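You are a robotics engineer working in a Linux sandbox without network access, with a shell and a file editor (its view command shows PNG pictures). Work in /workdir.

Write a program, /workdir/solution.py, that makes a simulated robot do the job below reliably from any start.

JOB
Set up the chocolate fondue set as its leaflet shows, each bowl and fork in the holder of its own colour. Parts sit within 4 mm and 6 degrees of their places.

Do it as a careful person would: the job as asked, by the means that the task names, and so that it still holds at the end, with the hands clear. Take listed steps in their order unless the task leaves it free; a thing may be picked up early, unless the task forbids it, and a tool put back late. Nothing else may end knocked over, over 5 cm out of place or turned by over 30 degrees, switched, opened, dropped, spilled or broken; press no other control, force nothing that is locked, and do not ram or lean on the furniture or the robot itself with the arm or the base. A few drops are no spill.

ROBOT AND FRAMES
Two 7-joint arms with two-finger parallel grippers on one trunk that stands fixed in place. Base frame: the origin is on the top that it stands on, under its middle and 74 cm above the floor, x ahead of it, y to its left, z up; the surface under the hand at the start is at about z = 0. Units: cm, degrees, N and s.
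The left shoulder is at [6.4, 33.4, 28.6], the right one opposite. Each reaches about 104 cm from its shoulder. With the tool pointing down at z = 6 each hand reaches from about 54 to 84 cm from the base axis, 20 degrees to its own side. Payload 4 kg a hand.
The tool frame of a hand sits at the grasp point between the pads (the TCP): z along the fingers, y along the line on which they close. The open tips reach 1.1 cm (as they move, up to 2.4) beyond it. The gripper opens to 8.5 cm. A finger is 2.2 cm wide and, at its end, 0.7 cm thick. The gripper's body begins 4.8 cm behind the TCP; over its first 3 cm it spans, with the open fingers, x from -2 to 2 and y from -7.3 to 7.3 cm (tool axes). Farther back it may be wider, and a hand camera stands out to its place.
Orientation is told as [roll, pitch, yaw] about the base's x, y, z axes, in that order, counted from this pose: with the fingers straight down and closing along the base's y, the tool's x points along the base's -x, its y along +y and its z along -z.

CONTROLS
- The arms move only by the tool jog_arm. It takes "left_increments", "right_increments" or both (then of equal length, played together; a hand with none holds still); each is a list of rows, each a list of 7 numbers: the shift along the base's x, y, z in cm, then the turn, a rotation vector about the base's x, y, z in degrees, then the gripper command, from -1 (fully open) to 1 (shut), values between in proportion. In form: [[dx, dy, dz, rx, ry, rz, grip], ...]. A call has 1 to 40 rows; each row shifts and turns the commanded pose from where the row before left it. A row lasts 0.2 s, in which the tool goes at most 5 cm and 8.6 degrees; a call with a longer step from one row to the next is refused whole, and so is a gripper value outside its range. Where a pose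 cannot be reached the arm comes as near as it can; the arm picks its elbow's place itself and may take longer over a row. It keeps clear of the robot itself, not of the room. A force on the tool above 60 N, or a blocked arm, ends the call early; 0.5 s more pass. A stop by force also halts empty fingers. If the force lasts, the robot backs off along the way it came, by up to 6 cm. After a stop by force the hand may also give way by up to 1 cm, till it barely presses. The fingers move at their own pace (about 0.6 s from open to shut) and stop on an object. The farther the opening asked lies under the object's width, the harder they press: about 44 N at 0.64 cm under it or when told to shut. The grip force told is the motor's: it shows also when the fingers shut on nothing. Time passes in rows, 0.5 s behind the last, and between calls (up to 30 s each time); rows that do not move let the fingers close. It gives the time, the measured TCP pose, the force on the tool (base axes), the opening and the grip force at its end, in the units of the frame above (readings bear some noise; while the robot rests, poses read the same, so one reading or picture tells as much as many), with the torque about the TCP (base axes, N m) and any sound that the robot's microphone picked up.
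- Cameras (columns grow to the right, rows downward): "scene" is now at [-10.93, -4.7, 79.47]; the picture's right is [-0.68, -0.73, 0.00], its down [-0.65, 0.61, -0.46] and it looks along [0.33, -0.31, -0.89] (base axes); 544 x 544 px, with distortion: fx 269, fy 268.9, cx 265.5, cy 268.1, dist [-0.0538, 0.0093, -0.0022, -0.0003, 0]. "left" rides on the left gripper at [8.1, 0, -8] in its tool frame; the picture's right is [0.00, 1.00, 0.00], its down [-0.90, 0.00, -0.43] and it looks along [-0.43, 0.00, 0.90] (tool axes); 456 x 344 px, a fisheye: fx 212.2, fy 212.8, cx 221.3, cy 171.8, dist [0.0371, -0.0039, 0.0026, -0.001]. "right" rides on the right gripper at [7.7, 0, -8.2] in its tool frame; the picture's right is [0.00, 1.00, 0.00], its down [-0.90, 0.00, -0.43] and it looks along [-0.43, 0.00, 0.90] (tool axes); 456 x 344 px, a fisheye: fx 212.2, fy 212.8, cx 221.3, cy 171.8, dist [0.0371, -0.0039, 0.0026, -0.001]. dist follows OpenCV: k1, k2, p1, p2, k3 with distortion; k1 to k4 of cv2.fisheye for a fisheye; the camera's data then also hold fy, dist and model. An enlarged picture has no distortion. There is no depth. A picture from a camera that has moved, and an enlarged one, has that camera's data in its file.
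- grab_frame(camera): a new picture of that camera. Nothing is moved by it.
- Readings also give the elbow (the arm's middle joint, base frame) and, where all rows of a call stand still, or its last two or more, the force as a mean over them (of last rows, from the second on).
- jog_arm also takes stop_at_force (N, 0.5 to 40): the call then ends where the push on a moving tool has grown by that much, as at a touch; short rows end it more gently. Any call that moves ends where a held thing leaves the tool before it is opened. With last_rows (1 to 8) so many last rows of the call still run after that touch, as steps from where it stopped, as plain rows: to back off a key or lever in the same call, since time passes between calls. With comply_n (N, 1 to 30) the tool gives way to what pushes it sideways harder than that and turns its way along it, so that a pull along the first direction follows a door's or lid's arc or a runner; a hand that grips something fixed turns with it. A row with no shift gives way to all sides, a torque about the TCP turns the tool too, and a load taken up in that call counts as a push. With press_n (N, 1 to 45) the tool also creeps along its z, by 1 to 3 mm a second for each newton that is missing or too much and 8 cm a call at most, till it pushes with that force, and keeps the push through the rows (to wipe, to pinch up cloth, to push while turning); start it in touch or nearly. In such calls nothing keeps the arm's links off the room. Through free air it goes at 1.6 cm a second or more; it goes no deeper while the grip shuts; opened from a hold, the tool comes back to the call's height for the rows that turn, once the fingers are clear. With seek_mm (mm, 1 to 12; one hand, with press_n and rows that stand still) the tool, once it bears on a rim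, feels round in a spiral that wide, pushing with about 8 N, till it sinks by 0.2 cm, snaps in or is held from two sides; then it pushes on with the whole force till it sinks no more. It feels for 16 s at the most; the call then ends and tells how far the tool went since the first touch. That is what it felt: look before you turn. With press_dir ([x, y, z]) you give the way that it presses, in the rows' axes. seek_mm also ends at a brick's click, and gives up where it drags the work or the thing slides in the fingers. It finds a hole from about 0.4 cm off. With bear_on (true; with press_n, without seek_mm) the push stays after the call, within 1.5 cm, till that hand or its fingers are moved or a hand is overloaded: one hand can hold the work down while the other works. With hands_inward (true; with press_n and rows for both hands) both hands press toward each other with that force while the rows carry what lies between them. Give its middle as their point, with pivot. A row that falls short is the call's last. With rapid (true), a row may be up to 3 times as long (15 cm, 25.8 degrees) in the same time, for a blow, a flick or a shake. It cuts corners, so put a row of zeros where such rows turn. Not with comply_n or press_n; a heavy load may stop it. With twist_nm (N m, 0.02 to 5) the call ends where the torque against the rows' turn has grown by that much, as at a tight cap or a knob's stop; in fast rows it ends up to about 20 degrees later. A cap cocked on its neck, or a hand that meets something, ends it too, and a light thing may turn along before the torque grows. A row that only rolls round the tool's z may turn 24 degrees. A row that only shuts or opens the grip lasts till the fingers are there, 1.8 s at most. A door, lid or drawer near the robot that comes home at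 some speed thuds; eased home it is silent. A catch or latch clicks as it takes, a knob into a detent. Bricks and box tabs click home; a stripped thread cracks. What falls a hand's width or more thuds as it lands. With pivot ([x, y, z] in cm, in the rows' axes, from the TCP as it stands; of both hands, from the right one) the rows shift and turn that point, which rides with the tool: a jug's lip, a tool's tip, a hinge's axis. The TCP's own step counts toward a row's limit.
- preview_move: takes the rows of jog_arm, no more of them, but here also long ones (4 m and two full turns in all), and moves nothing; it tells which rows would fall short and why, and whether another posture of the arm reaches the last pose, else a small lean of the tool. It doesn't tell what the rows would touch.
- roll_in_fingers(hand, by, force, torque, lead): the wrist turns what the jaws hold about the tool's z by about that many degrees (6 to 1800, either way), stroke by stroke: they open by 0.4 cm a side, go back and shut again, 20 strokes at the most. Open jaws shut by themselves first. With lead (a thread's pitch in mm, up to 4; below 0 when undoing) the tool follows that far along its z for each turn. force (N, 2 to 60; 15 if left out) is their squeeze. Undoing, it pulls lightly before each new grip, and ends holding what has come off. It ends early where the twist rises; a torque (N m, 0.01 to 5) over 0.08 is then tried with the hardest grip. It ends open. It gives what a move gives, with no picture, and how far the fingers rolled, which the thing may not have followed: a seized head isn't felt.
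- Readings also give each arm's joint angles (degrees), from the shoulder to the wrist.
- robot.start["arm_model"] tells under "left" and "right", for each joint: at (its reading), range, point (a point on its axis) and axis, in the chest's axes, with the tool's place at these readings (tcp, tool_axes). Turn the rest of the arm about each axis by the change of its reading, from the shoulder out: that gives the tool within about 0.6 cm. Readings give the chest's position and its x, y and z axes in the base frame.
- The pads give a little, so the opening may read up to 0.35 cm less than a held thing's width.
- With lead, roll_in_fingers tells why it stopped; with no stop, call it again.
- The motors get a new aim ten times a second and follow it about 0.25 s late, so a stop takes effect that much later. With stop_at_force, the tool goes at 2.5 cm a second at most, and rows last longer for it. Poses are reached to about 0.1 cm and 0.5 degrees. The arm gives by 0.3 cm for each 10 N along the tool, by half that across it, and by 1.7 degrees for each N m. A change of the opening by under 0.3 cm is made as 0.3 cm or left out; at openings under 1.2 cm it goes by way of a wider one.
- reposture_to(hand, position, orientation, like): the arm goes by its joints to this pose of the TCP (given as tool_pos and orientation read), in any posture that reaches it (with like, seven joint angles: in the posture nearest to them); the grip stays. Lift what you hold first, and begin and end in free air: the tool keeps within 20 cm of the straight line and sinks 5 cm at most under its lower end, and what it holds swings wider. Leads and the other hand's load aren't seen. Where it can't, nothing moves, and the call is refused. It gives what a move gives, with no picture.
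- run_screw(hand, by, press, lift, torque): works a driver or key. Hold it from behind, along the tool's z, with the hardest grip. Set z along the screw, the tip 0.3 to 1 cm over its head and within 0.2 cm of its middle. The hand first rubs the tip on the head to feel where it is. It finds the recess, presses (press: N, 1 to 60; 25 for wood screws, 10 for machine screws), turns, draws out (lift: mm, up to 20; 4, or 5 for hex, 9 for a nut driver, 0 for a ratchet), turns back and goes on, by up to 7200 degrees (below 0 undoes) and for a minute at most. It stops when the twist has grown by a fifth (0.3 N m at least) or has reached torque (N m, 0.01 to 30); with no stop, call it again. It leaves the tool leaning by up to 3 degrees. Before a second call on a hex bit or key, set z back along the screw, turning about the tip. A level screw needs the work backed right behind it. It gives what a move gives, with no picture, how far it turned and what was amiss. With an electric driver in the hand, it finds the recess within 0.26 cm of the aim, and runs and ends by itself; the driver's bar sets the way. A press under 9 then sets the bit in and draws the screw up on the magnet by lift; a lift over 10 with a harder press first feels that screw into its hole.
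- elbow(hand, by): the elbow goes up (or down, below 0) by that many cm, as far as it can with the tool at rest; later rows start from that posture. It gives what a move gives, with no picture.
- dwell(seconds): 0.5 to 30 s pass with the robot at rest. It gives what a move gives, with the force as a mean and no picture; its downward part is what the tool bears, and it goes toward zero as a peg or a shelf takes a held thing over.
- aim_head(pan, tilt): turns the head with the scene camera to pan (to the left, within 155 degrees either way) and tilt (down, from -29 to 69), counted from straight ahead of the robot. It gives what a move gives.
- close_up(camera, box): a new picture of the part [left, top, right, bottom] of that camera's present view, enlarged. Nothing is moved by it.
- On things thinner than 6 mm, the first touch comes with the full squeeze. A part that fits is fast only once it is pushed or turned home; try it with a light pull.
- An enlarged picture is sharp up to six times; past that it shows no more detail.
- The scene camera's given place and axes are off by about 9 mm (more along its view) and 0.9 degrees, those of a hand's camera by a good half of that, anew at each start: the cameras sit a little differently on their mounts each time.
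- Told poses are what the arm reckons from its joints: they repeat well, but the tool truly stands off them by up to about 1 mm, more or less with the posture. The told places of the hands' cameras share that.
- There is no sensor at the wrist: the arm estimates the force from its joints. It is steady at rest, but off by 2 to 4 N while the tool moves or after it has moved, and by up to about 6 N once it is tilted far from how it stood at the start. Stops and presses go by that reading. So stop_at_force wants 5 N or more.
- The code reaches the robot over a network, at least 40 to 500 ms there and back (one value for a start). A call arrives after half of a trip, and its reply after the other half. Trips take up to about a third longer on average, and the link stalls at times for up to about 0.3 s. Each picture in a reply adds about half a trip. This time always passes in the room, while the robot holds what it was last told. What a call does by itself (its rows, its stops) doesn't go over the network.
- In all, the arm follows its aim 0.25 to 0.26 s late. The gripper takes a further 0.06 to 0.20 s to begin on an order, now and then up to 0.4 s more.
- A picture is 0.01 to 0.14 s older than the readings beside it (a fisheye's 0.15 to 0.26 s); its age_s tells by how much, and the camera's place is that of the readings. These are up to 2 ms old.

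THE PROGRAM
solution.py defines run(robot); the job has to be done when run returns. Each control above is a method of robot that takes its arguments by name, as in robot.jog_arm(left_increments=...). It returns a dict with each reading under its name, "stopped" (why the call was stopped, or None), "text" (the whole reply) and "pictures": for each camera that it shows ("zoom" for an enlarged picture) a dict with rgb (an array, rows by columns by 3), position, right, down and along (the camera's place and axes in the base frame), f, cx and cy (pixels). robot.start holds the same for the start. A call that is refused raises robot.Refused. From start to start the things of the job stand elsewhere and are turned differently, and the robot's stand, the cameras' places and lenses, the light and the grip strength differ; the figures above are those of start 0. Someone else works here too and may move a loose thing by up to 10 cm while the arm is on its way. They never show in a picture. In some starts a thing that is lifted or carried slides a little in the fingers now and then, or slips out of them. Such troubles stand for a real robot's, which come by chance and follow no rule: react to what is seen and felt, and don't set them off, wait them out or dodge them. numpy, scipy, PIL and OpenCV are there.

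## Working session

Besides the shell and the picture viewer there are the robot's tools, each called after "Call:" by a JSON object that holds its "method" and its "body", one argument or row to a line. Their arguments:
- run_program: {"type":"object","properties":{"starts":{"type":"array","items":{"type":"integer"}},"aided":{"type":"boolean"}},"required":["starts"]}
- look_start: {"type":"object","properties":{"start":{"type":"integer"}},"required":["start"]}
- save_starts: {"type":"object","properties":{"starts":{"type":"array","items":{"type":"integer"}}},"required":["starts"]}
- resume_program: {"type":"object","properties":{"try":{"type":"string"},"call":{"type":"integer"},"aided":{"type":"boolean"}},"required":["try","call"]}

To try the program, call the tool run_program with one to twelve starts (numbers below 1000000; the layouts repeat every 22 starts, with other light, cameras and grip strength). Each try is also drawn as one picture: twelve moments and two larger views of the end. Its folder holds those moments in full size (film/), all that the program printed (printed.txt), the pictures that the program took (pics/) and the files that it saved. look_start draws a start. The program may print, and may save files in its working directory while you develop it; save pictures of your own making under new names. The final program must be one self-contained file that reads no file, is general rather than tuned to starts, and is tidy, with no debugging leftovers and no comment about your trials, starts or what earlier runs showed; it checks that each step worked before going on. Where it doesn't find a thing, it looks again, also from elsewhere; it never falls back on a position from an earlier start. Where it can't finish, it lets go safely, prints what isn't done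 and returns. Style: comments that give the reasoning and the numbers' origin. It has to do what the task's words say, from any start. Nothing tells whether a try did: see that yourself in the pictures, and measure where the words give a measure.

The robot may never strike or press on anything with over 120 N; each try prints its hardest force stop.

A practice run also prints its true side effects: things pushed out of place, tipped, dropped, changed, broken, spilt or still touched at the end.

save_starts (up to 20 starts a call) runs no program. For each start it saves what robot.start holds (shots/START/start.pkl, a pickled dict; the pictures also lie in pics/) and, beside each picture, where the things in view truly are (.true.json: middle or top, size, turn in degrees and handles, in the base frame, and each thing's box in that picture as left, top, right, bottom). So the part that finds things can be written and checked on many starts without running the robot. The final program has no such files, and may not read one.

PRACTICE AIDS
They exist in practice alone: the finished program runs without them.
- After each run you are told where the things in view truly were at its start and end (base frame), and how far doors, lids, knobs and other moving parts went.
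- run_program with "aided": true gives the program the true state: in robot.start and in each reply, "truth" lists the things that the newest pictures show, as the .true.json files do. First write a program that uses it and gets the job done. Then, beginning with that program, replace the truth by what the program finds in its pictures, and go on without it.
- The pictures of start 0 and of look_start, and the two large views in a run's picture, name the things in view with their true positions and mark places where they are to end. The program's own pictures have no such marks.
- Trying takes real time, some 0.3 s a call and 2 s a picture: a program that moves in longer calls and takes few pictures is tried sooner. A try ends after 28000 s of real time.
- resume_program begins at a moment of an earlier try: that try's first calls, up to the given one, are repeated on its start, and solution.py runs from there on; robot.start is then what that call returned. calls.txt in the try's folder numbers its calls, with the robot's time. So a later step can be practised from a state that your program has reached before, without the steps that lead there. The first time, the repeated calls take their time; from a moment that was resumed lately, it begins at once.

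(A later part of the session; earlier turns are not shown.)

```bash
cd /workdir; cat src/f_parts.py src/g_scene.py
```

```text
# ------------------------------------------------------------------------------- parts and their grips

# A way to hold a part: outer and inner radius of the wall between the fingers (inner 0: across the
# whole part), the heights of the fingertips and of the wall's top, and the most the hand may lean.
Hold = namedtuple('Hold', 'outer inner low top tilt')
# tool: its pose in the part's frame; kind: the same for grips that differ only by the part's symmetry;
# opening: that of the fingers as they come in; way: the direction in which the hand leaves.
Grip = namedtuple('Grip', 'tool width opening cost kind way', defaults=(UP,))


def pinch(hold, tilt, side=0):
    """The tool's pose for a hold on an upright part, closing along y, and the width that it holds."""
    # The piece of a leaning pad that is below the top reaches this far each way from the pad's
    # lowest corner; the part is centred on it. A pad is 2.2 cm wide.
    lean, bite, sign = np.radians(abs(tilt)), hold.top - hold.low, np.sign(tilt) or 1
    ahead, behind = min(2.2 * np.cos(lean), bite / (np.tan(lean) + 1e-9)), bite * np.tan(lean)
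    width = 2 * hold.outer
    if hold.inner:    # the flat inner pad spans a chord of the wall
        width = hold.outer - np.sqrt(hold.inner ** 2 - (ahead + behind) ** 2 / 4)
    corner = np.array([sign * (behind - ahead) / 2, side * (hold.outer - width / 2), hold.low])
    R = leaning(0, tilt)
    return Pose(corner - R @ (1.1 * sign, 0, fingertip(width)), R), round(width, 1)


def is_lying(pose):
    return angle_between(pose.axis, UP) > 40


class Thing:
    def __init__(self, name, shape):
        self.name, self.shape, self.pose = name, shape, None

    @property
    def solids(self):
        return [self.pose @ solid for solid in self.shape.solids] if self.pose else []

    @property
    def middle(self):
        return self.solids[0].pose.p

    def bounds(self, margin=0.0):
        return np.vstack([solid.grown(margin).skin(10) for solid in self.solids])


class Part(Thing):
    """seat: its place on the board; depth: how far it sinks in there; on: the part that carries it."""

    def __init__(self, name, shape, holds, seat, depth, on=None, slot=None):
        super().__init__(name, shape)
        self.holds, self.seat, self.depth, self.on = holds, Pose(seat), depth, on
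        self.slot = slot    # its pose in the rack, while it stands there
        self.rest = None    # its measured pose on the board, once it is seated
        self.play = IN_RACK if slot else ON_TABLE
        self.radius = shape.solids[0].half[0]
        self.is_rod, self.can_lie = self.radius < 1, 2 * self.radius < FULL_OPENING
        self.skin = np.vstack([solid.skin(1.0) for solid in shape.solids])

    def standing_grips(self):
        for rank, hold in enumerate(self.holds):
            for tilt, side in grid(span(hold.tilt, 5), (1, -1) if hold.inner else (0,)):
                tool, width = pinch(hold, tilt, side)
                for azimuth in range(0, 360, 10):
                    turned = spun(azimuth) @ tool
                    if self.shape is not POT or abs(heading(turned.p)) > 50:    # clear of the handle
                        kind = rank, tilt, side, azimuth % (self.shape.symmetry or 10)
                        yield Grip(turned, width, width + 1.8, rank + (tilt / 25) ** 2, kind)

    def lying_grips(self, pose, rods, shares, bites):
        """Grips across the rods of a fallen part, at shares of their half length, the tips passing the axis by a bite.

        A hand that leans by 45 degrees can stand the part up in one turn. Beside something tall
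        it also tips sideways.
        """
        for rod, *kind in product(rods, shares, bites, range(0, 360, 30), span(54, 9), (0, 12, -12)):
            share, bite, yaw, tilt, roll = kind
            height = rod.pose.p[2] + share * rod.half[2]
            tool, width = pinch(Hold(rod.half[0], 0, -bite, max(0, -bite), tilt), tilt)
            frame = Pose(pose @ (height * UP), turn(z=heading(pose.axis) + yaw) @ turn(x=roll))
            tool = pose.inverse() @ frame @ tool
            if abs(tool.R[2, 1]) < 0.1:
                cost = (tilt / 25) ** 2 + (angle_between(tool.axis, -UP) / 25) ** 2 + abs(roll) / 4 - bite
                yield Grip(tool, width, width + 1.1, cost - height / 10 + 4 * (abs(share) > 1), (width, *kind))

    def grips(self, pose):
        """The ways to take the part at a pose, the plainest first."""
        grips = []
        if not is_lying(pose):
            # The fingers close about level, and a rod's lower end points the camera's way to be seen.
            grips = [grip for grip in self.standing_grips() if abs(pose.R[2] @ grip.tool.R[:, 1]) < 0.17
                     and not (self.is_rod and grip.tool.R[2, 0] > 0.01)]
        elif self.is_rod:    # flat on the table, it leaves 0.6 cm under its axis
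            grips = self.lying_grips(pose, self.shape.rods, (-1.15, -0.7, 0, 0.7, 1.15), (0.9, 0.4))
        elif self.can_lie:
            grips = self.lying_grips(pose, self.shape.rods, (-0.7, 0, 0.7), (0.9, 0))
        return sorted(grips, key=lambda grip: grip.cost)

    def straddles(self, pose):
        """Ways to set the fingertips on a lying rod, 0.85 cm apart so that it cannot roll from under them."""
        grips = self.lying_grips(pose, self.shape.rods[:1], (-0.8, 0, 0.8), (-0.42,))
        return [grip._replace(opening=0.85) for grip in grips]


def leaflet_steps():
    """The parts in the leaflet's order. The fingertips stay 0.25 cm or more above each holder's rim."""
    cup = Part('burner cup', CUP, [Hold(2.4, 0, 0.75, 2.1, 45)], (0, 0, BOARD_TOP), 0.5)
    light = Part('tea light', TEA_LIGHT, [Hold(1.9, 0, 0.8, 1.55, 40)], (0, 0, BOARD_TOP + 1.4), 0.7)
    legs = [Part(f'leg {i + 1}', LEG, [Hold(0.6, 0, 4.5, 7.5, 45)], (*LEG_SOCKETS[i], BOARD_TOP), 1.8,
                 slot=RACK_LEGS[i]) for i in range(3)]
    ring = Part('pot ring', RING, [Hold(6.4, 3.5, 0.35, 1.8, 25)], (0, 0, 7.9), 1.2)
    # Beside the column and the ring there is room only for a hand that holds the bowl by its wall.
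    bowls = [Part(f'{colour} bowl', BOWLS[colour], [Hold(2.7, 0, 1.1, 3.2, 45), Hold(2.7, 2.4, 1.5, 3.2, 40)],
                  (*place, BOARD_TOP), 0.6) for colour, place in BOWL_HOLDERS.items()]
    pot = Part('pot', POT, [Hold(5.2, 4.8, 4.0, 6.6, 30)], (0, 0, 9.1), 0.6, ring)
    lid = Part('lid', LID, [Hold(1.2, 0, 2.2, 3.6, 30)], (0, 0, 15.1), 0.6, pot)
    forks = [Part(f'{colour} fork', FORKS[colour], [Hold(0.6, 0, 12.2, 15.5, 45)], (*place, BOARD_TOP), 6.0,
                  slot=RACK_FORKS[colour]) for colour, place in FORK_TUBES.items()]
    return [cup, light, *legs, ring, *bowls, pot, lid, *forks]


# ------------------------------------------------------------------------- knowing where things are

TABLE = block((-50, 100), (-150, 100), (-5, 0))
WORK_AREA = (-8, 50), (-92, 14)    # the right arm's share of the table, in x and y
# Azimuths, radius and height of the hand on two arcs round its column, from which it sees all that.
ARCS = ((-65, -32, 0, 32, 65), 36, 40), ((50, 17, -17, -50, -80), 42, 30)


class Scene:
    """The things of the set, and the moves and looks that find and measure them."""

    def __init__(self, robot):
        self.arm, self.parts = Arm(robot), leaflet_steps()
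        self.board, self.leaflet = Thing('board', BOARD), Thing('leaflet', LEAFLET)
        self.rack = Thing('rack', rack_shape())
        self.things = [self.board, self.leaflet, self.rack, *self.parts]
        # Room that unknown things may fill: at first the whole table, as high as the forks stand.
        self.unknown = block((-5, 50), (-95, 20), (0, 17))
        self.inner_table, self.favoured_yaw = None, 0
        self.load = self.grip = self.held = None    # the part in the hand, how it was taken, how it sits now

    def solids(self, *but):
        return [solid for thing in self.things if thing not in but for solid in thing.solids]

    def obstacles(self, *but):
        return [TABLE, self.unknown, *self.arm.fixed, *self.solids(self.load, *but)]

    # ---- moving about

    def awkwardness(self, tools, opening, solids):
        """What speaks against the hand being at these poses: strain and tight gaps. inf rules out."""
        strain = max(self.arm.strain(tool) for tool in tools)
        if strain >= 1 or any(abs(self.arm.polar(tool)[0][3]) > 155 for tool in tools):
            return np.inf
        room = gaps(np.vstack([self.arm.body(tool, opening) for tool in tools]), solids, 2.0)
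        # The table is known exactly, so coming near it costs nothing.
        return np.inf if room.min() < 0.1 else 3 * strain ** 2 + ((2.0 - room[1:]) ** 4).sum() / 4

    def travel(self, end):
        arm = self.arm
        if self.load:
            return arm.traverse(arm.route(end, self.obstacles(), self.grip.width, self.held @ self.load.skin), 2.0)
        if arm.is_wound:
            _, radius, height = ARCS[0]
            aloft = arm.from_polar((radius, np.clip(arm.polar(arm.aim)[0][1], -45, 45), height, 0), FINGERS_DOWN)
            with suppress(Setback):    # a wound arm may fall short of it
                arm.traverse(arm.route(aloft, self.obstacles(), arm.opening), 3.5)
            if arm.aim.p[2] > height - 10:
                arm.unwind()
        arm.traverse(arm.route(end, self.obstacles(), arm.opening), 3.5)

    def view_from(self, tool, region):
        """A list with the view from a pose, empty if the hand cannot get there."""
        with suppress(Setback):
            self.travel(tool)
            return self.arm.look(region)
        return []

    def views_of(self, target, distance, yaws, region=None):
        """Look at a point from that far, as near as may be to each of the yaws (see Arm.polar)."""
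        mount, solids, views = self.arm.told_mount, self.obstacles(), []
        ahead = mount @ (distance * unit(np.array([0, -0.15, 1])))    # above the fingers in the picture
        azimuth = heading(target - self.arm.shoulder)
        for yaw in yaws:
            best = np.inf, None
            for change, tilt in grid(span(180, 15), span(30, 10)):
                R = leaning(azimuth + 180 + yaw + change, tilt)
                tool = Pose(target - R @ ahead, R)
                eye = (tool @ mount).p
                # A thing in the line of sight or a like earlier view makes a place worth less.
                cost = abs(change) / 60 + abs(tilt) / 40 + sum(np.linalg.norm(eye - v.camera.p) < 8 for v in views)
                in_front = tool.p[0] > self.arm.shoulder[0]
                if cost < best[0] and in_front and all(solid.entry(eye, target) > 1 for solid in self.arm.fixed):
                    cost += 2 * any(solid.entry(eye, target) < 1 - 3 / distance for solid in solids)
                    best = cheapest(best, (cost + self.awkwardness([tool], FULL_OPENING, solids), tool))
            if best[1]:
                views += self.view_from(best[1], region)
        return views

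    def sweep(self, azimuths, radius, height):
        tools = [self.arm.from_polar((radius, azimuth, height, self.favoured_yaw / 2), FINGERS_DOWN) for azimuth in azimuths]
        return [view for tool in tools for view in self.view_from(tool, None)]

    # ---- finding

    def room_at(self, places, *but):
        """How far each place is from the nearest thing."""
        room = np.full(len(places), np.inf)
        for solid in self.solids(*but) + self.arm.fixed:
            room = np.minimum(room, solid.distance(places))
        return room

    def riders(self, thing):
        """The parts that stand in the rack or on the board, with their poses there."""
        poses = [(part, part.slot if thing is self.rack else part.rest) for part in self.parts]
        return [(part, pose) for part, pose in poses if pose and thing in (self.rack, self.board)]

    def set_pose(self, thing, pose):
        thing.pose = pose
        for part, local in self.riders(thing):
            part.pose = pose @ local

    def find_standing(self, thing, views, area=WORK_AREA):
        """Find a thing that stands on the table."""
        riders = self.riders(thing)
        family = [thing] + [part for part, _ in riders]
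        shape = rack_shape([(slot, part.shape) for part, slot in riders]) if thing is self.rack else thing.shape
        places = grid(*(np.arange(*ends, 0.4) for ends in area), [0])
        found = search(shape, places[self.room_at(places + 0.4 * UP, *family) > 1], views, self.solids(*family))
        # Parts reach a merit of 0.45 to 0.85 and look-alikes 0.25. The board and the rack, whose
        # many thin edges blur in wide views, reach 0.25 and have no look-alikes.
        if not found or found[0][0] < (0.33 if thing in self.parts else 0.13):
            return False
        self.set_pose(thing, found[0][1])
        return True

    def find_fallen(self, part, views, area):
        """Find a part that may lie anyhow, on the table or on other things, and prove it from near by."""
        places, others, tried = grid(*(np.arange(*ends, 0.5) for ends in area), np.arange(0.6, 18, 0.8)), self.solids(part), []
        if self.leaflet.pose:    # its drawings show the parts too
            places = places[(self.leaflet.solids[0].distance(places) > 2.5) | (places[:, 2] < 3)]
        # From afar the true pose has a merit of 0.13 to 0.6. From near by it has 0.08 to 0.4, and
        # a place without the part 0.04.
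        for merit, part.pose in search_fallen(part.shape, places, views, others):
            if merit > 0.1 and len(tried) < 3 and all(np.linalg.norm(part.middle - place) > 4 for place in tried):
                tried.append(part.middle)
                near = self.views_of(part.middle, 23, (-60, 60), part.bounds(2.0))
                nearby = places[np.linalg.norm(places - part.middle, axis=1) < 4]
                found = search_fallen(part.shape, nearby, near, others) if near else []
                if found and found[0][0] > 0.06:
                    part.pose, part.play = found[0][1], FALLEN
                    if self.measure(part, near, ROUGHLY_KNOWN) > FALLEN.proof:
                        return True
        part.pose = None
        return False

    def look_for(self, thing, find, near=None):
        """Look round the place where a thing last was, then over the whole table, till find succeeds."""
        views = []
        if near is not None:
            views = self.views_of(near * (1, 1, 0), 34, (-70, 0, 70))
            if find(thing, views, [np.clip((at - 20, at + 20), *ends) for at, ends in zip(near, WORK_AREA)]):
                return
        for arc in ARCS[::-1]:
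            views += self.sweep(*arc)
            if find(thing, views, WORK_AREA):
                return
        raise Setback(f'the {thing.name} was not found')

    def balance_white(self, views):
        """The table top is the greyest third of what lies at its height."""
        table = grid(np.arange(5, 45, 2.0), np.arange(-75, 0, 2.0), [0])
        colours = np.vstack([view.sample(view.rgb, view.project(table))[view.shows(table)] for view in views])
        greyness = colours.min(1) / (colours.max(1) + 0.1)
        self.arm.white = np.median(colours[greyness > np.percentile(greyness, 67)], 0)
        for view in views:
            view.white = self.arm.white

    def calibrate(self, views):
        """Fit the camera's true seat to the board, seen with the hand turned different ways."""
        views += self.views_of(self.board.pose @ (BOARD_TOP * UP), 36, (70, 0, -70), self.board.bounds(1.5))
        told = views[0].camera
        self.board.pose, share = fit(BOARD, self.board.pose, views, [], UPRIGHT,
                                     reaches=(14, 10, 7, 5, 3, 2), seat_spread=(0.7,) * 6)
        if share < 0.4:
            raise Setback('the pictures do not agree on the board')
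        self.arm.seat = self.arm.seat @ told.inverse() @ views[0].camera

    def survey(self):
        """Find the whole set before anything is touched."""
        views = self.sweep(*ARCS[0])
        if not views:
            raise Setback('the arm does not come over the table')
        self.balance_white(views)
        if not self.find_standing(self.board, views):
            self.look_for(self.board, self.find_standing)
        self.calibrate(views)
        # The leaflet stands behind the arm's column; it matters only as an obstacle.
        behind, steps = Pose((-2, -40, 0)), grid(span(6, 0.6), span(30, 0.6), [0], [0], [0], [0])
        (_, step), = edge_matches(LEAFLET, behind, steps, behind, views, [], 0.8)
        pose, share = fit(LEAFLET, behind.nudged(step, behind), views, [], UPRIGHT, reaches=(6, 4, 2.5))
        self.leaflet.pose = pose if share > 0.5 else None
        # Large things first, as they hide small ones; a tea light can pass for the cup, but not the reverse.
        for thing in [self.rack] + [part for part in self.parts[::-1] if not part.slot]:
            if not self.find_standing(thing, views):
                self.look_for(thing, self.find_standing)
        # Other people's things, up to 14 cm high, begin left of the set, and the table ends right of it.
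        ys = np.vstack([thing.bounds() for thing in (self.board, self.rack, *self.parts)])[:, 1]
        self.unknown = block((8, 50), (ys.max() + 2.5, 60), (0, 14))
        self.inner_table = block((5, 43), (ys.min() + 1, ys.max()), (-1, 20))

    # ---- measuring

    def measure(self, thing, views, play):
        """Set a thing's pose right from views; returns the share of its outline that was seen there."""
        if not thing.shape.symmetry:
            play = play._replace(search=play.search[:5] + (0,))
        pose, share = locate(thing.shape, thing.pose, views, self.solids(thing), play, Pose(thing.middle))
        if share > SEEN:
            self.set_pose(thing, pose)
        return share

    def measure_board(self, views):
        self.set_pose(self.board, Pose(self.board.pose.p * (1, 1, 0), turn(z=heading(self.board.pose.R[:, 0]))))
        return self.measure(self.board, views, ON_TABLE._replace(search=(0.6, 0.6, 0, 0, 0, 0)))

    def measure_load(self, views):
        """Measure the part in the fingers, where it may have slid or swung about the closing line."""
        part, tool = self.load, views[0].tool
        pads = Pose(tool @ (0, 0, fingertip(self.grip.width) - 1), level(tool))
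        pose, share = locate(part.shape, tool @ self.held, views, self.solids(part), IN_FINGERS, pads)
        if share > SEEN:
            self.held = tool.inverse() @ pose
        part.pose = tool @ self.held
        return share
```

```bash
cd /workdir; cat src/h_job.py; cat mk.sh; ls dev
```

```text
# ------------------------------------------------------------------------------------------ the job

STAND_OFF = 7.0    # from this far off, the camera sees the part past the fingers
# The holders' chamfers catch an error of 0.2 cm. After a miss the part is measured anew and then
# offered beside the aim, most of all along x, the line of sight, where the camera measures worst.
OFFERS = (0, 0), (0, 0), (0.25, 0), (-0.25, 0), (0, 0.2), (0, -0.2), (0.45, 0), (-0.45, 0)
# For each attempt at a part: the hand's favoured yaw, so that a setback is not met the same way again,
# and the most it may slant at the goal. From 60 degrees on, the camera no longer sees the holder.
ATTEMPTS = (0, 60), (0, 60), (70, 60), (-70, 60), (0, 95), (120, 60), (-120, 95), (0, 60), (0, 95)


class Job(Scene):
    most_slant = ATTEMPTS[0][1]
    way_out = None    # the pose to back out to, while the hand is down between things

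    # ---- choosing how to hold a part

    def goal(self, part):
        """Where the part is to be: on its seat, centred on the part that carries it."""
        shift = (part.on.rest.p - part.on.seat.p) * (1, 1, 0) if part.on and part.on.rest else 0
        return self.board.pose @ part.seat.shifted(shift)

    def ease_of(self, tool, opening, solids, way=UP):
        """The awkwardness of coming straight to a pose and leaving again."""
        tools = [tool] + [tool.shifted(0.5 * UP + far * way) for far in (2.2, 4.8, 7.5)]
        return self.awkwardness(tools, opening, solids) + abs(self.arm.polar(tool)[0][3] - self.favoured_yaw) / 200

    def best_placing(self, part, held, width):
        """(cost, tool pose) of the easiest way to hold the part at its goal."""
        # A rod has to point the camera's way, to be measured, and a fork has to be held by its handle.
        if angle_between(held.axis, -UP) > self.most_slant or part.is_rod and (held.axis[0] > 0.2 or width < 1):
            return np.inf, None
        solids = self.obstacles(part)
        tools = [self.goal(part) @ spun(angle) @ held.inverse() for angle in range(0, 360, part.shape.symmetry or 10)]
        return cheapest(*((self.ease_of(tool, width + 1, solids), tool) for tool in tools))

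    def can_pass(self, part, pose, way, far, room=0):
        """Whether the part can go that far along a way and keep that much room, or as much as it has now."""
        solids, points = self.obstacles(part), pose @ part.skin
        passed = np.vstack([points + 0.3 * UP + step * way for step in np.arange(far + 0.5)])
        return (gaps(passed, solids, 1) > np.minimum(gaps(points, solids, 1), room) - 0.25).all()

    def ways_out(self, part, pose):
        """The directions in which a part can be drawn to where it is free to rise, the steepest first."""
        if not is_lying(pose):
            return [pose.axis if angle_between(pose.axis, UP) > 10 else UP]
        ways = [UP] + [turn(z=heading(pose.axis) + azimuth) @ turn(y=slope) @ UP
                       for slope in (35, 75) for azimuth in range(0, 360, 45)]
        return [way for way in ways if self.can_pass(part, pose, way, STAND_OFF)
                and self.can_pass(part, pose.shifted(STAND_OFF * way), UP, 12, room=1)]

    def best_grip(self, part, pose):
        """(cost, grip) of the grip that is easiest at both ends.

        One that takes the part but does not suit the goal is the last resort: the part is then
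        set aside and taken anew.
        """
        solids, ways, placings, best = self.obstacles(part), self.ways_out(part, pose), {}, (np.inf, None)
        for grip in part.grips(pose):
            tool = pose @ grip.tool
            if grip.cost + placings.get(grip.kind, 0) >= best[0] or self.awkwardness([tool], grip.opening, solids) >= best[0]:
                continue
            for way in ways:
                cost = grip.cost + 10 * (1 - way[2]) + self.ease_of(tool, grip.opening, solids, way)
                if cost < best[0]:
                    if grip.kind not in placings:
                        placings[grip.kind] = min(40, self.best_placing(part, grip.tool.inverse(), grip.width)[0])
                    best = cheapest(best, (cost + placings[grip.kind], grip._replace(way=way)))
                if cost < np.inf:
                    break
        return best

    def best_drag(self, part):
        """(cost, grip, shift) with which the fingertips draw a lying rod lengthwise to where it can be taken."""
        solids, along, best = self.obstacles(part), unit(part.pose.axis * (1, 1, 0)), (np.inf, None, None)
        grips = [grip for grip in part.straddles(part.pose)
                 if self.ease_of(part.pose @ grip.tool, grip.opening, solids) < np.inf]
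        for way, far in product((along, -along), (3, 6, 9) if grips else ()):
            end = part.pose.shifted(far * way)
            if self.can_pass(part, part.pose, way, far) and self.inner_table.distance(end @ part.skin).max() < 2:
                afterwards = far + min(100, self.best_grip(part, end)[0])
                for grip in grips:
                    tools = [(part.pose @ grip.tool).shifted(step * way) for step in range(far + 1)]
                    cost = afterwards + angle_between(tools[0].axis, -UP) / 10
                    if cost < best[0]:
                        best = cheapest(best, (cost + self.awkwardness(tools, grip.opening, solids), grip, far * way))
        return best

    # ---- taking a part

    @property
    def holding(self):
        return self.load and self.arm.width > self.grip.width / 2

    def come_before(self, part, grip):
        """Bring the fingers before the part and measure it; returns the view and the grip's tool pose."""
        self.arm.opening, off = grip.opening, 0.5 * UP + (STAND_OFF - 0.5) * grip.way
        self.travel((part.pose @ grip.tool).shifted(off))
        views = self.arm.look(part.bounds(1.5))
        if self.measure(part, views, part.play) < part.play.proof:
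            raise Setback('it is not where it was')
        self.way_out = (part.pose @ grip.tool).shifted(off)
        self.arm.move(self.way_out)
        return views, part.pose @ grip.tool

    def drag_out(self, part):
        """Wedged between the fingertips, a rod follows them rather than what it lies on."""
        _, grip, shift = self.best_drag(part)
        if grip:
            _, tool = self.come_before(part, grip)
            self.arm.feel(tool.shifted(-part.radius * UP), pace=0.5)
            self.way_out = None
            self.arm.wipe(shift)
            part.pose = part.pose.shifted(shift)

    def take(self, part):
        arm, (cost, grip) = self.arm, self.best_grip(part, part.pose)
        is_lying_rod = part.is_rod and is_lying(part.pose)
        if is_lying_rod and part.shape is LEG:    # both its ends are alike
            flipped = part.pose @ Pose(2 * LEG.solids[0].pose.p, turn(x=180))
            cost, grip, part.pose = cheapest((cost, grip, part.pose), (*self.best_grip(part, flipped), flipped))
        if not grip:
            if is_lying_rod:
                self.drag_out(part)
            raise Setback('there is no room to take it')
        views, tool = self.come_before(part, grip)
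        # A lying rod leaves 0.6 cm under its axis, so the tips feel for what it lies on.
        deeper = 0.3 * is_lying_rod
        if not arm.feel(tool.shifted(0.5 * UP), tool.shifted(-deeper * UP), pace=0.5):
            if arm.tool.p[2] - tool.p[2] > deeper:
                raise Setback('the fingers met something')
            arm.move(arm.tool.shifted(0.15 * UP))
        # Someone may have moved it meanwhile, so the last look has to show it by itself.
        views += arm.look(part.bounds(1.0))
        settled = part.play._replace(search=(0,) * 6)
        if self.measure(part, views[1:], settled) < SEEN or self.measure(part, views, settled) < part.play.proof:
            raise Setback('it is not where it was')
        arm.set_opening(0)
        if not max(grip.width - 0.5, grip.width / 2) < arm.width < grip.width + 0.6:
            raise Setback('the fingers did not close on it')
        # Closing centres the part and lays its axis along the pads.
        seen = views[1].tool.inverse() @ part.pose
        self.held = Pose(seen.p, swing(seen.axis, seen.axis * (1, 0, 1)) @ seen.R)
        self.held.p[1] = grip.tool.inverse().p[1]
        self.load, self.grip, self.way_out, part.slot = part, grip, None, None
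        # A standing part is lifted 2 cm more than a socket or tube is deep.
        far = STAND_OFF if part.play is FALLEN else part.depth + 1.5
        arm.move(arm.aim.shifted(0.5 * UP), arm.aim.shifted(0.5 * UP + far * grip.way), pace=1.0)

    # ---- setting it in

    def errors(self, part):
        """How far the part is from its goal: sideways at the holder's mouth, up, in tilt and in turn."""
        off = self.goal(part).inverse() @ part.pose
        step = part.shape.symmetry
        twist = abs(wrap(heading(off.R[:, 0]) * 360 / step) * step / 360) if step else 0
        return np.hypot(*(off @ (part.depth * UP))[:2]), off.p[2], angle_between(off.axis, UP), twist

    def check_seat(self, part):
        """Note whether the part, as last measured, sits within the 4 mm and 6 degrees."""
        sideways, up, tilt, twist = self.errors(part)
        # A part that is perched on its holder has one side raised by the holder's depth, 0.5 cm or
        # more. A fork leans in its tube, which puts it up to 0.25 cm farther aside.
        raised = abs(up) + part.radius * np.sin(np.radians(tilt))
        seated = sideways < 0.4 + 0.04 * part.depth and raised < 0.4 and max(tilt, twist) < 6
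        part.rest = self.board.pose.inverse() @ part.pose if seated else None
        return seated

    def aligned(self, part, tool):
        """The tool pose nearest to the given one that holds the part at its goal."""
        goal, now = self.goal(part), tool @ self.held
        angle = heading(goal.R.T @ swing(now.axis, goal.axis) @ now.R[:, 0])
        step = part.shape.symmetry
        return goal @ spun(step * round(angle / step) if step else angle) @ self.held.inverse()

    def sight(self, part):
        """Measure the held part and the board from one place, so that the camera's errors cancel.

        Returns the tool's pose, or None if the board is not where it was.
        """
        part.pose = self.arm.aim @ self.held
        views = self.arm.look(part.bounds(1.5), None)
        if not self.holding or self.measure_load(views[:1]) < SEEN:
            raise Setback('it is not seen in the fingers')
        return views[0].tool if self.measure_board(views) > SEEN else None

    def hover(self, part, height):
        """Bring the part that high over its goal; returns the tool pose that would seat it."""
        for _ in range(4):
            cost, tool = self.best_placing(part, self.held, self.grip.width)
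            if cost == np.inf:
                raise Setback('it cannot be set in as it is held')
            self.travel(tool.shifted(height * UP))
            tool = self.sight(part)
            sideways, _, tilt, _ = self.errors(part)
            if not tool:
                self.look_for(self.board, self.find_standing, self.board.middle)
            elif sideways < 0.6 and tilt < 3:
                return self.aligned(part, tool)
        raise Setback('it does not come over its holder')

    def has_sunk_in(self, part):
        part.pose = self.arm.tool @ self.held
        if self.errors(part)[1] > 0.25:    # on a rim it stops 0.5 cm or more higher
            return False
        # A fork can also glance off and sink beside its tube, 1 cm or more from the middle.
        return part.shape not in FORKS.values() or self.sight(part) and self.errors(part)[0] < 0.6

    def let_go(self):
        self.arm.set_opening(self.arm.width + 1.0)
        self.load = None
        self.arm.move(self.arm.aim.shifted(STAND_OFF * UP), pace=1.5)

    def put(self, part):
        arm, height = self.arm, part.depth + 3.5
        for offer in OFFERS:
            tool = self.hover(part, height)
            tool = tool.shifted(level(tool) @ (*offer, 0))
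            arm.move(tool.shifted(height * UP), tool.shifted((part.depth + 1.0) * UP), pace=1.0)
            arm.feel(tool.shifted(-0.2 * UP), pace=0.25)
            if self.has_sunk_in(part):
                break
            arm.move(tool.shifted(height * UP), pace=1.0)
        else:
            raise Setback('it does not go in')
        part.pose = self.aligned(part, arm.tool) @ self.held
        self.let_go()
        views = arm.look(part.bounds(1.5), None)
        self.measure_board(views)
        if self.measure(part, views[:1], IN_SEAT) < SEEN or not self.check_seat(part):
            raise Setback('it does not sit right')

    # ---- after a setback

    def free_places(self, part):
        """The roomiest places on the table, 7 cm apart."""
        places = self.inner_table.pose.p * (1, 1, 0) + grid(*(span(half - 4, 2) for half in self.inner_table.half[:2]), [0])
        room, roomy = self.room_at(places + UP, part), []
        while len(roomy) < 24 and room.max() > 2.5:
            roomy.append(places[room.argmax()])
            room[np.linalg.norm(places - roomy[-1], axis=1) < 7] = 0
        return roomy

    def best_resting(self, part, slant):
        """(cost, tool pose) that lays the held part on free table at a slant, where it is best taken anew."""
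        R = turn(y=slant) @ turn(z=90 - heading(self.held.R[1]))
        points = part.skin @ R.T
        rest = Pose(-np.r_[(points.min(0) + points.max(0))[:2] / 2, points[:, 2].min()], R)
        # Where the fingertips reach lower than the part, it drops that last bit.
        drop = max(0, 0.25 - (rest @ self.held.inverse() @ hand_points(self.grip.width))[:, 2].min())
        suited = (grip for grip in part.grips(rest) if self.best_placing(part, grip.tool.inverse(), grip.width)[0] < 30)
        regrips, solids, best = list(islice(suited, 12)), self.obstacles(), (np.inf, None)
        for place, yaw in product(self.free_places(part) if drop < 1 else (), range(0, 360, 20)):
            pose = Pose(place) @ spun(yaw) @ rest
            tool, skin = pose.shifted(drop * UP) @ self.held.inverse(), pose @ part.skin
            cost = drop + np.linalg.norm(place - self.arm.aim.p) / 30 + self.ease_of(tool, self.grip.width + 1, solids)
            if cost < best[0] and self.inner_table.distance(skin).max() < 0 and gaps(skin, solids[1:], 1.5).min() >= 1.5:
                cost += min([40] + [grip.cost + self.ease_of(pose @ grip.tool, grip.opening, solids) for grip in regrips])
                best = cheapest(best, (cost, tool))
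        return best

    def set_aside(self, part):
        """Lay the held part on the table: upright, else on its side, else as flat as the hand allows."""
        options = [(0,)] * (not part.is_rod) + [(slant, -slant) for slant in (90, 75, 60)] * bool(part.can_lie)
        tool = next(filter(None, (cheapest(*(self.best_resting(part, slant) for slant in slants))[1] for slants in options)), None)
        if tool:
            with suppress(Setback):
                self.travel(tool.shifted(4 * UP))
        # The part may sit otherwise than is thought, so it is let go only where it is felt to rest.
        lowest = (self.arm.aim @ self.held @ part.skin)[:, 2].min()
        if self.holding:
            self.arm.feel(self.arm.aim.shifted(-(lowest + 1) * UP), pace=0.3)
        part.pose = self.arm.tool @ self.held
        self.let_go()

    def free_hand(self, part):
        """Leave the hand empty, open and above everything."""
        arm = self.arm
        if self.holding:
            self.set_aside(part)
        elif self.load:
            part.pose, self.load = arm.tool @ self.held, None
        arm.set_opening(max(arm.opening, arm.width + 1.0))
        if self.way_out:
            arm.follow([arm.aim.shifted(0.5 * UP), self.way_out], 1.0)
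        arm.follow([arm.aim.shifted(max(20 - arm.aim.p[2], 0.1) * UP)], 2.0)
        arm.set_opening(FULL_OPENING)
        self.way_out = None

    def find_again(self, part, trust_rack):
        near = part.middle if part.pose else None
        if part.slot and trust_rack:
            self.look_for(self.rack, self.find_standing, self.rack.middle)
        else:
            part.pose = part.slot = part.rest = None
            self.look_for(part, self.find_fallen, near)

    # ---- the whole

    def settle(self, part, lost=False):
        """Get a part onto its seat from wherever it is; False if every attempt failed."""
        for attempt, (self.favoured_yaw, self.most_slant) in enumerate(ATTEMPTS):
            try:
                if attempt or lost:
                    self.free_hand(part)
                    self.find_again(part, trust_rack=attempt < 2)
                if not self.check_seat(part):
                    self.take(part)
                    self.put(part)
                return True
            except Setback as setback:
                print(f'{part.name}: {setback}')
        self.free_hand(part)
        return False

    def inspect(self):
        """Look the finished set over; returns the parts that are not seen on their seats.

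        The others are hidden under the pot and the lid, which would not sit right without them.
        """
        whole = np.vstack([thing.bounds(1.0) for thing in (self.board, *self.parts)])
        views = self.views_of(self.board.pose @ (8 * UP), 34, (-70, 0, 70), whole)
        self.measure_board(views)
        exposed = [part for part in self.parts if part.name.endswith(('bowl', 'lid', 'fork'))]
        return [part for part in exposed if self.measure(part, views, IN_SEAT) < SEEN or not self.check_seat(part)]

    def work(self):
        for attempt in range(3):
            try:
                self.survey()
                break
            except Setback as setback:
                print(f'survey: {setback}')
        else:
            return
        # The leaflet's order binds, so the work ends at a part that cannot be seated.
        if all(self.settle(part) for part in self.parts):
            for part in self.inspect():
                self.settle(part, lost=True)


def run(robot):
    job = Job(robot)
    try:
        park_left_arm(robot)
        job.work()
    except (Setback, robot.Refused) as reason:
        print(f'stopped: {reason}')
    missing = [part.name for part in job.parts if not part.rest]
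    print('Not done: ' + ', '.join(missing) if missing else 'The fondue set is set up.')
#!/bin/sh
cd /workdir; cat src/[a-z]_*.py > solution.py
[ "$1" = final ] || { echo "_FORCE = '$1'"; cat dev/hook.py; } >> solution.py
python3 -m py_compile solution.py && wc -l solution.py
__pycache__
ba.py
ba2.py
ba3.py
ba4.py
ba_board.py
cam.py
ed.py
ex.py
hook.py
kin.py
lg.sh
lib.py
mont.py
near.py
rect.py
reg.py
replay.py
resume.py
sum.sh
```

```bash
cd /workdir; cat dev/hook.py; cat dev/replay.py; cat dev/lib.py; cat dev/sum.sh; cat dev/resume.py; cat dev/ed.py; ls runs | tail -20
```

```text
# ================= development instrumentation =================
import pickle as _pk, time as _tm, traceback as _tb, os as _os
_L = open('log.txt', 'w')
def _log(*a):
    print(*a, file=_L, flush=True)
np.set_printoptions(precision=2, suppress=True, linewidth=200)
class _Rec:
    def __init__(s, robot):
        s.r = robot; s.start = robot.start; s.Refused = robot.Refused; s.n = 0; s.truth = {}; s.t = 0; s.drop = None
        s.f = open('rec.pkl', 'wb'); _pk.dump(('start', {}, robot.start), s.f); s.note(robot.start)
    def note(s, r):
        s.t = r.get('t', s.t)
        if r.get('pictures'): s.truth = r.get('truth', [])
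    def __getattr__(s, name):
        def call(**k):
            forced = name == 'jog_arm' and s.drop
            if forced:
                rows = k['right_increments']; at = int(s.drop[0] * len(rows)); g = 1 - 2 * (s.drop[1] + 1.2) / 8.5; s.drop = None
                k = dict(right_increments=(rows[:at] + [row[:6] + [g] for row in rows[at:at + 4]] + [[0] * 6 + [1]] * 4)[-40:])
            r = getattr(s.r, name)(**k); s.n += 1; s.note(r)
            if forced: r = dict(r, stopped='FORCED the held thing left the tool')
            _pk.dump((name, k, r), s.f); s.f.flush()
            if name == 'jog_arm' and 'right_increments' in k:
                extra = [l for l in r['text'].split('\n') if not l.startswith(('t:', 'left_', 'right', 'chest', 'head'))]
                if r['stopped'] and 'left the tool' in r['stopped']: _log('  DROP')
                _log('    #%d jog %d rows t=%.0f' % (s.n, len(k['right_increments']), s.t), np.array(r['right_tool_pos']), 'F', r['right_wrist_force'], 'w', r['right_grip_width'], 'q', np.round(r['right_joint angles']).astype(int), (r['stopped'] or '')[:70], *[e[:100] for e in extra if not e.startswith('stopped')])
            return r
        return call
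_NAMES = {'pot': 'fondue pot', 'lid': 'fondue pot lid', 'board': 'fondue board'}
def _true(job, thing):
    n = thing.name; n = _NAMES.get(n, n).replace(' bowl', ' dip bowl').replace(' fork', ' fondue fork')
    if n.startswith('leg'): n = 'stand leg'
    c = [t for t in job.arm.robot.truth if t['name'] == n]
    if not c or not thing.pose: return ''
    h = c[0]['size'][2] / 2; mid = thing.pose @ np.array([2.35 if n == 'fondue pot' else 0, 0, h])
    t = min(c, key=lambda t: np.linalg.norm(mid - t['centre']))
    return 'vs truth %s tilt %s foot %.1f yaw %.0f' % (mid - t['centre'], t['tilt'], t['foot_top_z'][0], wrap(heading(thing.pose.R[:, 0]) - t['yaw'] + 90))
_K = [0]
def _draw(job, thing, views, tag):
    _os.makedirs('dbg', exist_ok=True)
    for v in views[-1:]:
        im = cv2.resize((255 * v.rgb[..., ::-1] ** 0.75).astype(np.uint8), (456, 456))
        if thing.pose:
            P, _ = v.outline(thing.shape, thing.pose, job.solids(thing))
            for u in v.project(thing.pose @ P): cv2.circle(im, tuple(int(x) for x in np.round(u * 16)), 11, (255, 0, 255), -1, cv2.LINE_AA, 4)
        cv2.imwrite('dbg/%03d_%s_%s.png' % (job.arm.robot.n, thing.name.replace(' ', ''), tag), im)
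def _desc(p):
    return '%s tilt %.1f' % (p.p, angle_between(p.axis, UP)) if p else 'None'
def _wrap(cls, name, after):
    if not hasattr(cls, name): return
    f = getattr(cls, name)
    def g(s, *a, **k):
        t = _tm.process_time()
        try: r = f(s, *a, **k)
        except Setback as e:
            if not getattr(e, 'told', 0): _log('  !! Setback in', name, ':', e); e.told = 1
            raise
        after(s, r, _tm.process_time() - t, *a, **k); return r
    setattr(cls, name, g)
def _m(s, r, t, thing, views, *a, **k):
    _log('  measure', thing.name, r if isinstance(r, bool) else '%.2f' % r, _desc(thing.pose), _true(s, thing)); _draw(s, thing, views, 'm')
def _ml(s, r, t, views, *a, **k):
    _log('  load', '%.2f' % r, 'held', s.held.p, turn_vector(s.held.R @ s._h0.R.T), 'slid', s.held.p - s._h0.p, _true(s, s.load), 'cpu %.1f' % t); _draw(s, s.load, views, 'h')
def _cg(s, r, t, part, pose):
    if not r[1]: return _log('== %s #%d no grip' % (part.name, s.arm.robot.n), _desc(pose), 'cpu %.1f' % t)
    tool = pose @ r[1].tool
    _log('== %s #%d' % (part.name, s.arm.robot.n), _desc(pose), 'cost %.1f' % r[0], 'polar', s.arm.polar(tool)[0], 'lean %.0f slant %.0f' % (angle_between(tool.axis, -UP), angle_between(r[1].tool.axis, -UP)), 'w', r[1].width, 'way', r[1].way, 'cpu %.1f' % t)
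def _truths(s, part):
    n = _NAMES.get(part.name, part.name).replace(' bowl', ' dip bowl').replace(' fork', ' fondue fork')
    return [(t['centre'], t['tilt']) for t in s.arm.robot.truth if t['name'] == n or n[:3] == 'leg' == t['name'][-3:]]
_wrap(Scene, 'measure', _m); _wrap(Scene, 'measure_load', _ml); _wrap(Job, 'best_grip', _cg)
_wrap(Scene, 'find_standing', lambda s, r, t, thing, *a, **k: _log('  find', thing.name, r, _desc(thing.pose), _true(s, thing), 'cpu %.1f' % t))
_wrap(Scene, 'find_fallen', lambda s, r, t, thing, *a, **k: _log('  REFIND', thing.name, r, '#%d' % s.arm.robot.n, _desc(thing.pose), _truths(s, thing), 'cpu %.1f' % t))
_wrap(Job, 'best_drag', lambda s, r, t, part: _log('  DRAG', '%.1f' % r[0], r[1] and r[1].kind, r[2], 'cpu %.1f' % t))
_wrap(Job, 'hover', lambda s, r, t, part, *a, **k: _log('  hover errors', np.array(s.errors(part))))
_wrap(Job, 'check_seat', lambda s, r, t, part, *a, **k: s.errors(part)[0] < 3 and _log('  SEAT', part.name, r, np.array(s.errors(part))))
_wrap(Job, 'best_resting', lambda s, r, t, part, sl: r[1] and _log('  ASIDE', sl, '%.1f' % r[0], r[1] and _desc(r[1] @ s.held), 'cpu %.1f' % t))
_wrap(Job, 'settle', lambda s, r, t, part, *a, **k: _log('  PUT' if r else '  !! GAVE UP', part.name, 't=%.0f' % s.arm.robot.t))
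def _tk(s, r, t, part): s._h0 = s.held
_wrap(Job, 'take', _tk)
for _n in 'travel', 'look_for': _wrap(Scene, _n, lambda *a, **k: None)
_wrap(Job, 'put', lambda *a, **k: None)
_wrap(Scene, 'calibrate', lambda s, r, t, *a: _log('  seat', s.arm.seat.p, turn_vector(s.arm.seat.R), 'board', s.board.pose.p, _true(s, s.board)))
_wrap(Arm, 'route', lambda s, r, t, *a: _log('    route top %.0f n %d cpu %.1f' % (max(p.p[2] for p in r), len(r), t)))
_sf = search_fallen
def search_fallen(*a):
    r = _sf(*a); _log('   cands', *['%.2f %s;' % (m, _desc(p)) for m, p in r[:4]]); return r
if _FORCE:
    import re as _re
    _travel, _done = Scene.travel, set()
    def _tr(s, end):
        if s.load and _re.search(_FORCE, s.load.name) and s.load.name not in _done:
            _done.add(s.load.name)
            s.arm.robot.drop = (np.random.default_rng(int(abs(s.arm.aim.p[0]) * 1000)).uniform(0.05, 0.95), s.grip.width)
        _travel(s, end)
    Scene.travel = _tr
    ATTEMPTS = ATTEMPTS[:7]
    class _Gone(Exception): pass
    _fa = Job.find_again
    def _find_again(s, part, **k):
        try: _fa(s, part, **k)
        except Setback:
            part.misses = getattr(part, 'misses', 0) + 1
            t = [t for t in s.arm.robot.truth if t['name'].split()[0] == part.name.split()[0] and t['name'][-4:] == part.name[-4:]]
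            if part.misses > 1 or t and t[0]['centre'][2] < -9: raise _Gone
            raise
    Job.find_again = _find_again
    def _work(s):
        s.survey()
        if 'WIND' in _FORCE:
            a = s.arm; s.travel(a.from_polar((36, 30, 40, 0), FINGERS_DOWN))
            a.readings = a.robot.reposture_to(hand='right', position=a.readings['right_tool_pos'], orientation=a.readings['right_orientation'], like=[-130, -7, -160, 82, 0, 92, 0]); a.aim = a.tool
            _log('WOUND', a.readings['right_joint angles'])
        for part in s.parts:
            if part.on and not part.on.rest or 'ring' in part.name and not all(p.rest for p in s.parts[2:5]): continue
            try: s.settle(part)
            except _Gone: _log('  !! GONE', part.name)
    Job.work = _work
_wrap(Arm, 'unwind', lambda s, r, t: _log('  UNWOUND', s.readings['right_joint angles'], s.readings['text'][-200:]))
_C = open('cases.pkl', 'wb')
_P = lambda p: None if p is None else (p.p, p.R)
_S = lambda ss: [(_P(x.pose), x.half, x.is_round) for x in ss]
_vi = View.__init__
_ROBOT = [None]
def _vinit(s, picture, camera, tool, screens, white):
    _vi(s, picture, camera, tool, screens, white); s._rec = (_ROBOT[0].n, _S(screens))
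View.__init__ = _vinit
def _case(name):
    f = getattr(Scene, name)
    def g(s, *a, **k):
        thing, views = (s.load, a[0]) if name == 'measure_load' else a[:2]
        _pk.dump(dict(kind=name, name=thing.name, args=[tuple(x) if isinstance(x, tuple) else x for x in a[2:]], kw=k, white=s.arm.white, held=_P(s.held), width=s.grip and s.grip.width, slots=[p.name for p in s.parts if p.slot], rests={p.name: _P(p.rest) for p in s.parts}, unknown=_S([s.unknown]),
                      poses={t.name: _P(t.pose) for t in s.things}, views=[(*v._rec, _P(v.camera), _P(v.tool)) for v in views]), _C); _C.flush()
        return f(s, *a, **k)
    setattr(Scene, name, g)
_case('measure'); _case('measure_load'); _case('find_fallen'); _case('find_standing')
_run = run
_print = print
def print(*a, **k):
    if k: _print(*a, **k)
    elif a[0].startswith(('Not done', 'The fondue', 'stopped', 'CRASH')): _print(a[0][:100]); _log(*a)
def run(robot):
    _ROBOT[0] = _Rec(robot)
    try: _run(_ROBOT[0])
    except BaseException:
        _log(_tb.format_exc()); print('CRASH', _tb.format_exc()[-80:])
"dev: rebuild views from a run's recording"
import sys;sys.path.insert(0,'/workdir/dev')
from lib import *
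import re
def stream(path):
    f=open(path,'rb')
    while True:
        try: yield pickle.load(f)
        except EOFError: return
class Run:
    def __init__(s,d):
        s.d=d=glob.glob('/workdir/runs/%s*'%d)[0]; s.calls=list(stream(d+'/rec.pkl')); st=s.calls[0][2]
        m=re.search(r'seat \[(.*?)\] \[(.*?)\]',open(d+'/log.txt').read())
        s.seat=Pose([float(x) for x in m[1].split()],turn(*[float(x) for x in m[2].split()]))
        s.mount=tool_pose(st).inverse()@camera_pose(st['pictures']['right'])
    def view(s,n):
        pic=s.calls[n][2]['pictures']['zoom']; told=camera_pose(pic); tool=told@s.mount.inverse()
        w=[c[2]['right_grip_width'] for c in s.calls[:n+1] if 'right_grip_width' in c[2]][-1]
        return View(pic,told@s.seat,tool,[tool@x.grown(.2) for x in finger_solids(w)],np.ones(3,'f')*.6)
    def truth(s,n,name): return [t for t in s.calls[n][2].get('truth',[]) if t['name']==name]
class Player:
    "plays a recording back to the program, as long as it makes the same calls"
    class Refused(Exception): pass
    def __init__(s,d): s.run=Run(d); s.start=s.run.calls[0][2]; s.n=0
    def __getattr__(s,name):
        def call(**k):
            s.n+=1
            if s.n>=len(s.run.calls) or s.run.calls[s.n][0]!=name: raise EOFError((s.n,name))
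            return s.run.calls[s.n][2]
        return call
def P_(t): return None if t is None else Pose(*t)
def cases(d):
    r=Run(d); out=[]
    for c in stream(r.d+'/cases.pkl'):
        c['run']=r; c['n']=c['views'][-1][0]; out.append(c)
    return out
def restore(c):
    r=c['run']; p=Player.__new__(Player); p.run=r; p.start=r.calls[0][2]; j=Job(p); j.arm.white=c['white']; j.arm.seat=r.seat
    for t in j.things: t.pose=P_(c['poses'].get(t.name))
    if 'slots' in c:
        for q in j.parts: q.slot=q.slot if q.name in c['slots'] else None; q.rest=P_(c['rests'][q.name])
        j.unknown,=[Solid(P_(a),h,k) for a,h,k in c['unknown']]
    j.inner_table=block((5,43),(-78,j.unknown.pose.p[1]-j.unknown.half[1]-2.5),(-1,20))
    V=[View(r.calls[n][2]['pictures']['zoom'],P_(cam),P_(tool),[Solid(P_(a),h,k) for a,h,k in scr],c['white']) for n,scr,cam,tool in c['views']]
    thing=[t for t in j.things if t.name==c['name']][0]
    if c['kind']=='measure_load': j.load=thing; j.held=P_(c['held']); j.grip=Grip(None,c['width'],0,0,None)
    return j,thing,V
"dev: load the sources as one namespace"
import glob,types,sys,pickle,json,time
sol=types.ModuleType('sol')
exec(compile(''.join(open(f).read() for f in sorted(glob.glob('/workdir/src/[a-z]_*.py'))),'sol','exec'),sol.__dict__)
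globals().update({k:v for k,v in sol.__dict__.items() if not k.startswith('__')})
np.set_printoptions(precision=2,suppress=True,linewidth=170)
def overlay(view,items,size=456,gamma=0.8,others=()):
    k=size/view.size[0]
    im=cv2.resize((255*view.rgb[...,::-1]**gamma).astype(np.uint8),(size,size),interpolation=cv2.INTER_CUBIC)
    for it in items:
        shape,pose=it[:2]; col=it[2] if len(it)>2 else (255,0,255)
        P,_=view.outline(shape,pose,others)
        for u in view.project(pose@P): cv2.circle(im,tuple(int(v) for v in np.round(((u+.5)*k-.5)*16)),11,col,-1,cv2.LINE_AA,4)
    return im
def mosaic(ims,cols,out='/tmp/a.png'):
    ims=list(ims)
    while len(ims)%cols: ims.append(ims[0]*0)
    cv2.imwrite(out,np.vstack([np.hstack(ims[i:i+cols]) for i in range(0,len(ims),cols)]))
def truth_pose(t):
    n=t['name']; c=np.array(t['centre'],float); yaw=t['yaw']
    p=np.r_[c[:2],t['foot_top_z'][0]]
    if n=='fondue pot': return Pose(p,turn(z=yaw-90))@Pose((-2.35,0,0))
    return Pose(p,turn(z=yaw-90))
#!/bin/sh
for d in /workdir/runs/$1*; do echo $(basename $d) puts $(grep -c PUT $d/log.txt) $(grep PUT $d/log.txt | tail -1 | sed 's/.* t=/t=/') touches $(grep -c 'jog.*force on the tool' $d/log.txt); grep -E 'DROP|REFIND|ASIDE|!! |Error|^==|SEAT.*False' $d/log.txt | sed -e 's/  */ /g' | cut -c1-${2:-170} | awk '/^==/{last=$2" "$3" "$4; next} {print "   ["last"]", $0}'; done
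"dev: python3 dev/resume.py RUN CALL 'part,part' : build a solution.py that goes on from that call of a run"
import sys,base64,subprocess;sys.path.insert(0,'/workdir/dev')
from replay import *
d,n,names=sys.argv[1],int(sys.argv[2]),sys.argv[3].split(',')
c=[c for c in cases(d) if c['n']<=n][-1]; r=c['run']; st=dict(r.calls[0][2]); st.pop('truth',None)
st['pictures']={'right':dict(st['pictures']['right'],rgb=None)}
first=[c for c in cases(d) if c['kind']=='measure'][0]; j,_,_=restore(first)
ys=np.vstack([t.bounds() for t in (j.board,j.rack,*j.parts)])[:,1]
last=[x[2] for x in r.calls[:n+1] if 'right_grip_width' in x[2]][-1]; last={k:v for k,v in last.items() if k not in('pictures','truth')}
S=dict(start=st,last=last,ys=(ys.min(),ys.max()),seat=(r.seat.p,r.seat.R),names=names,**{k:c[k] for k in('poses','slots','rests','white')})
subprocess.run(['/workdir/mk.sh',sys.argv[4] if len(sys.argv)>4 else ''])
open('/workdir/solution.py','a').write('''
import base64 as _b64
_ST = _pk.loads(_b64.b64decode(%r))
def _run(robot):
    _ST['start']['pictures']['right']['rgb'] = np.zeros((344, 456, 3)); robot.start = _ST['start']
    j = Job(robot); a = j.arm; P = lambda t: None if t is None else Pose(*t)
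    a.readings = _ST['last']; a.aim = a.tool; a.white = _ST['white']; a.seat = P(_ST['seat']); a.opening = min(8.5, a.width)
    _log('  seat', a.seat.p, turn_vector(a.seat.R))
    for t in j.things: t.pose = P(_ST['poses'][t.name])
    for q in j.parts: q.slot = q.slot if q.name in _ST['slots'] else None; q.rest = P(_ST['rests'][q.name])
    lo, hi = _ST['ys']; j.unknown = block((8, 50), (hi + 2.5, 60), (0, 14)); j.inner_table = block((5, 43), (lo + 1, hi), (-1, 20))
    for i, n in enumerate(_ST['names']): j.settle([p for p in j.parts if p.name == n][0], lost=i == 0)
    print('Not done: ' + ', '.join(p.name for p in j.parts if not p.rest))
'''%base64.b64encode(pickle.dumps(S)))
def sub(p,old,new,n=1):
    s=open(p).read(); assert s.count(old)>=1,(p,old); open(p,'w').write(s.replace(old,new) if n==0 else s.replace(old,new,n))
def cut(p,a,b,new):
    s=open(p).read(); i=s.index(a); j=s.index(b,i) if b else len(s); open(p,'w').write(s[:i]+new+s[j:])
A,B,C,D,E,F,G,J=['/workdir/src/'+n+'.py' for n in 'a_geometry b_set c_vision d_hand e_arm f_parts g_scene h_job'.split()]
H='/workdir/dev/hook.py'
017_start12
017_start7
017_start8
017_start9
018_start12
018_start7
018_start8
019_start12
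019_start7
020_start12
021_start12
022_start7
023_start13
023_start14
023_start15
023_start16
023_start17
023_start18
023_start19
023_start23
```

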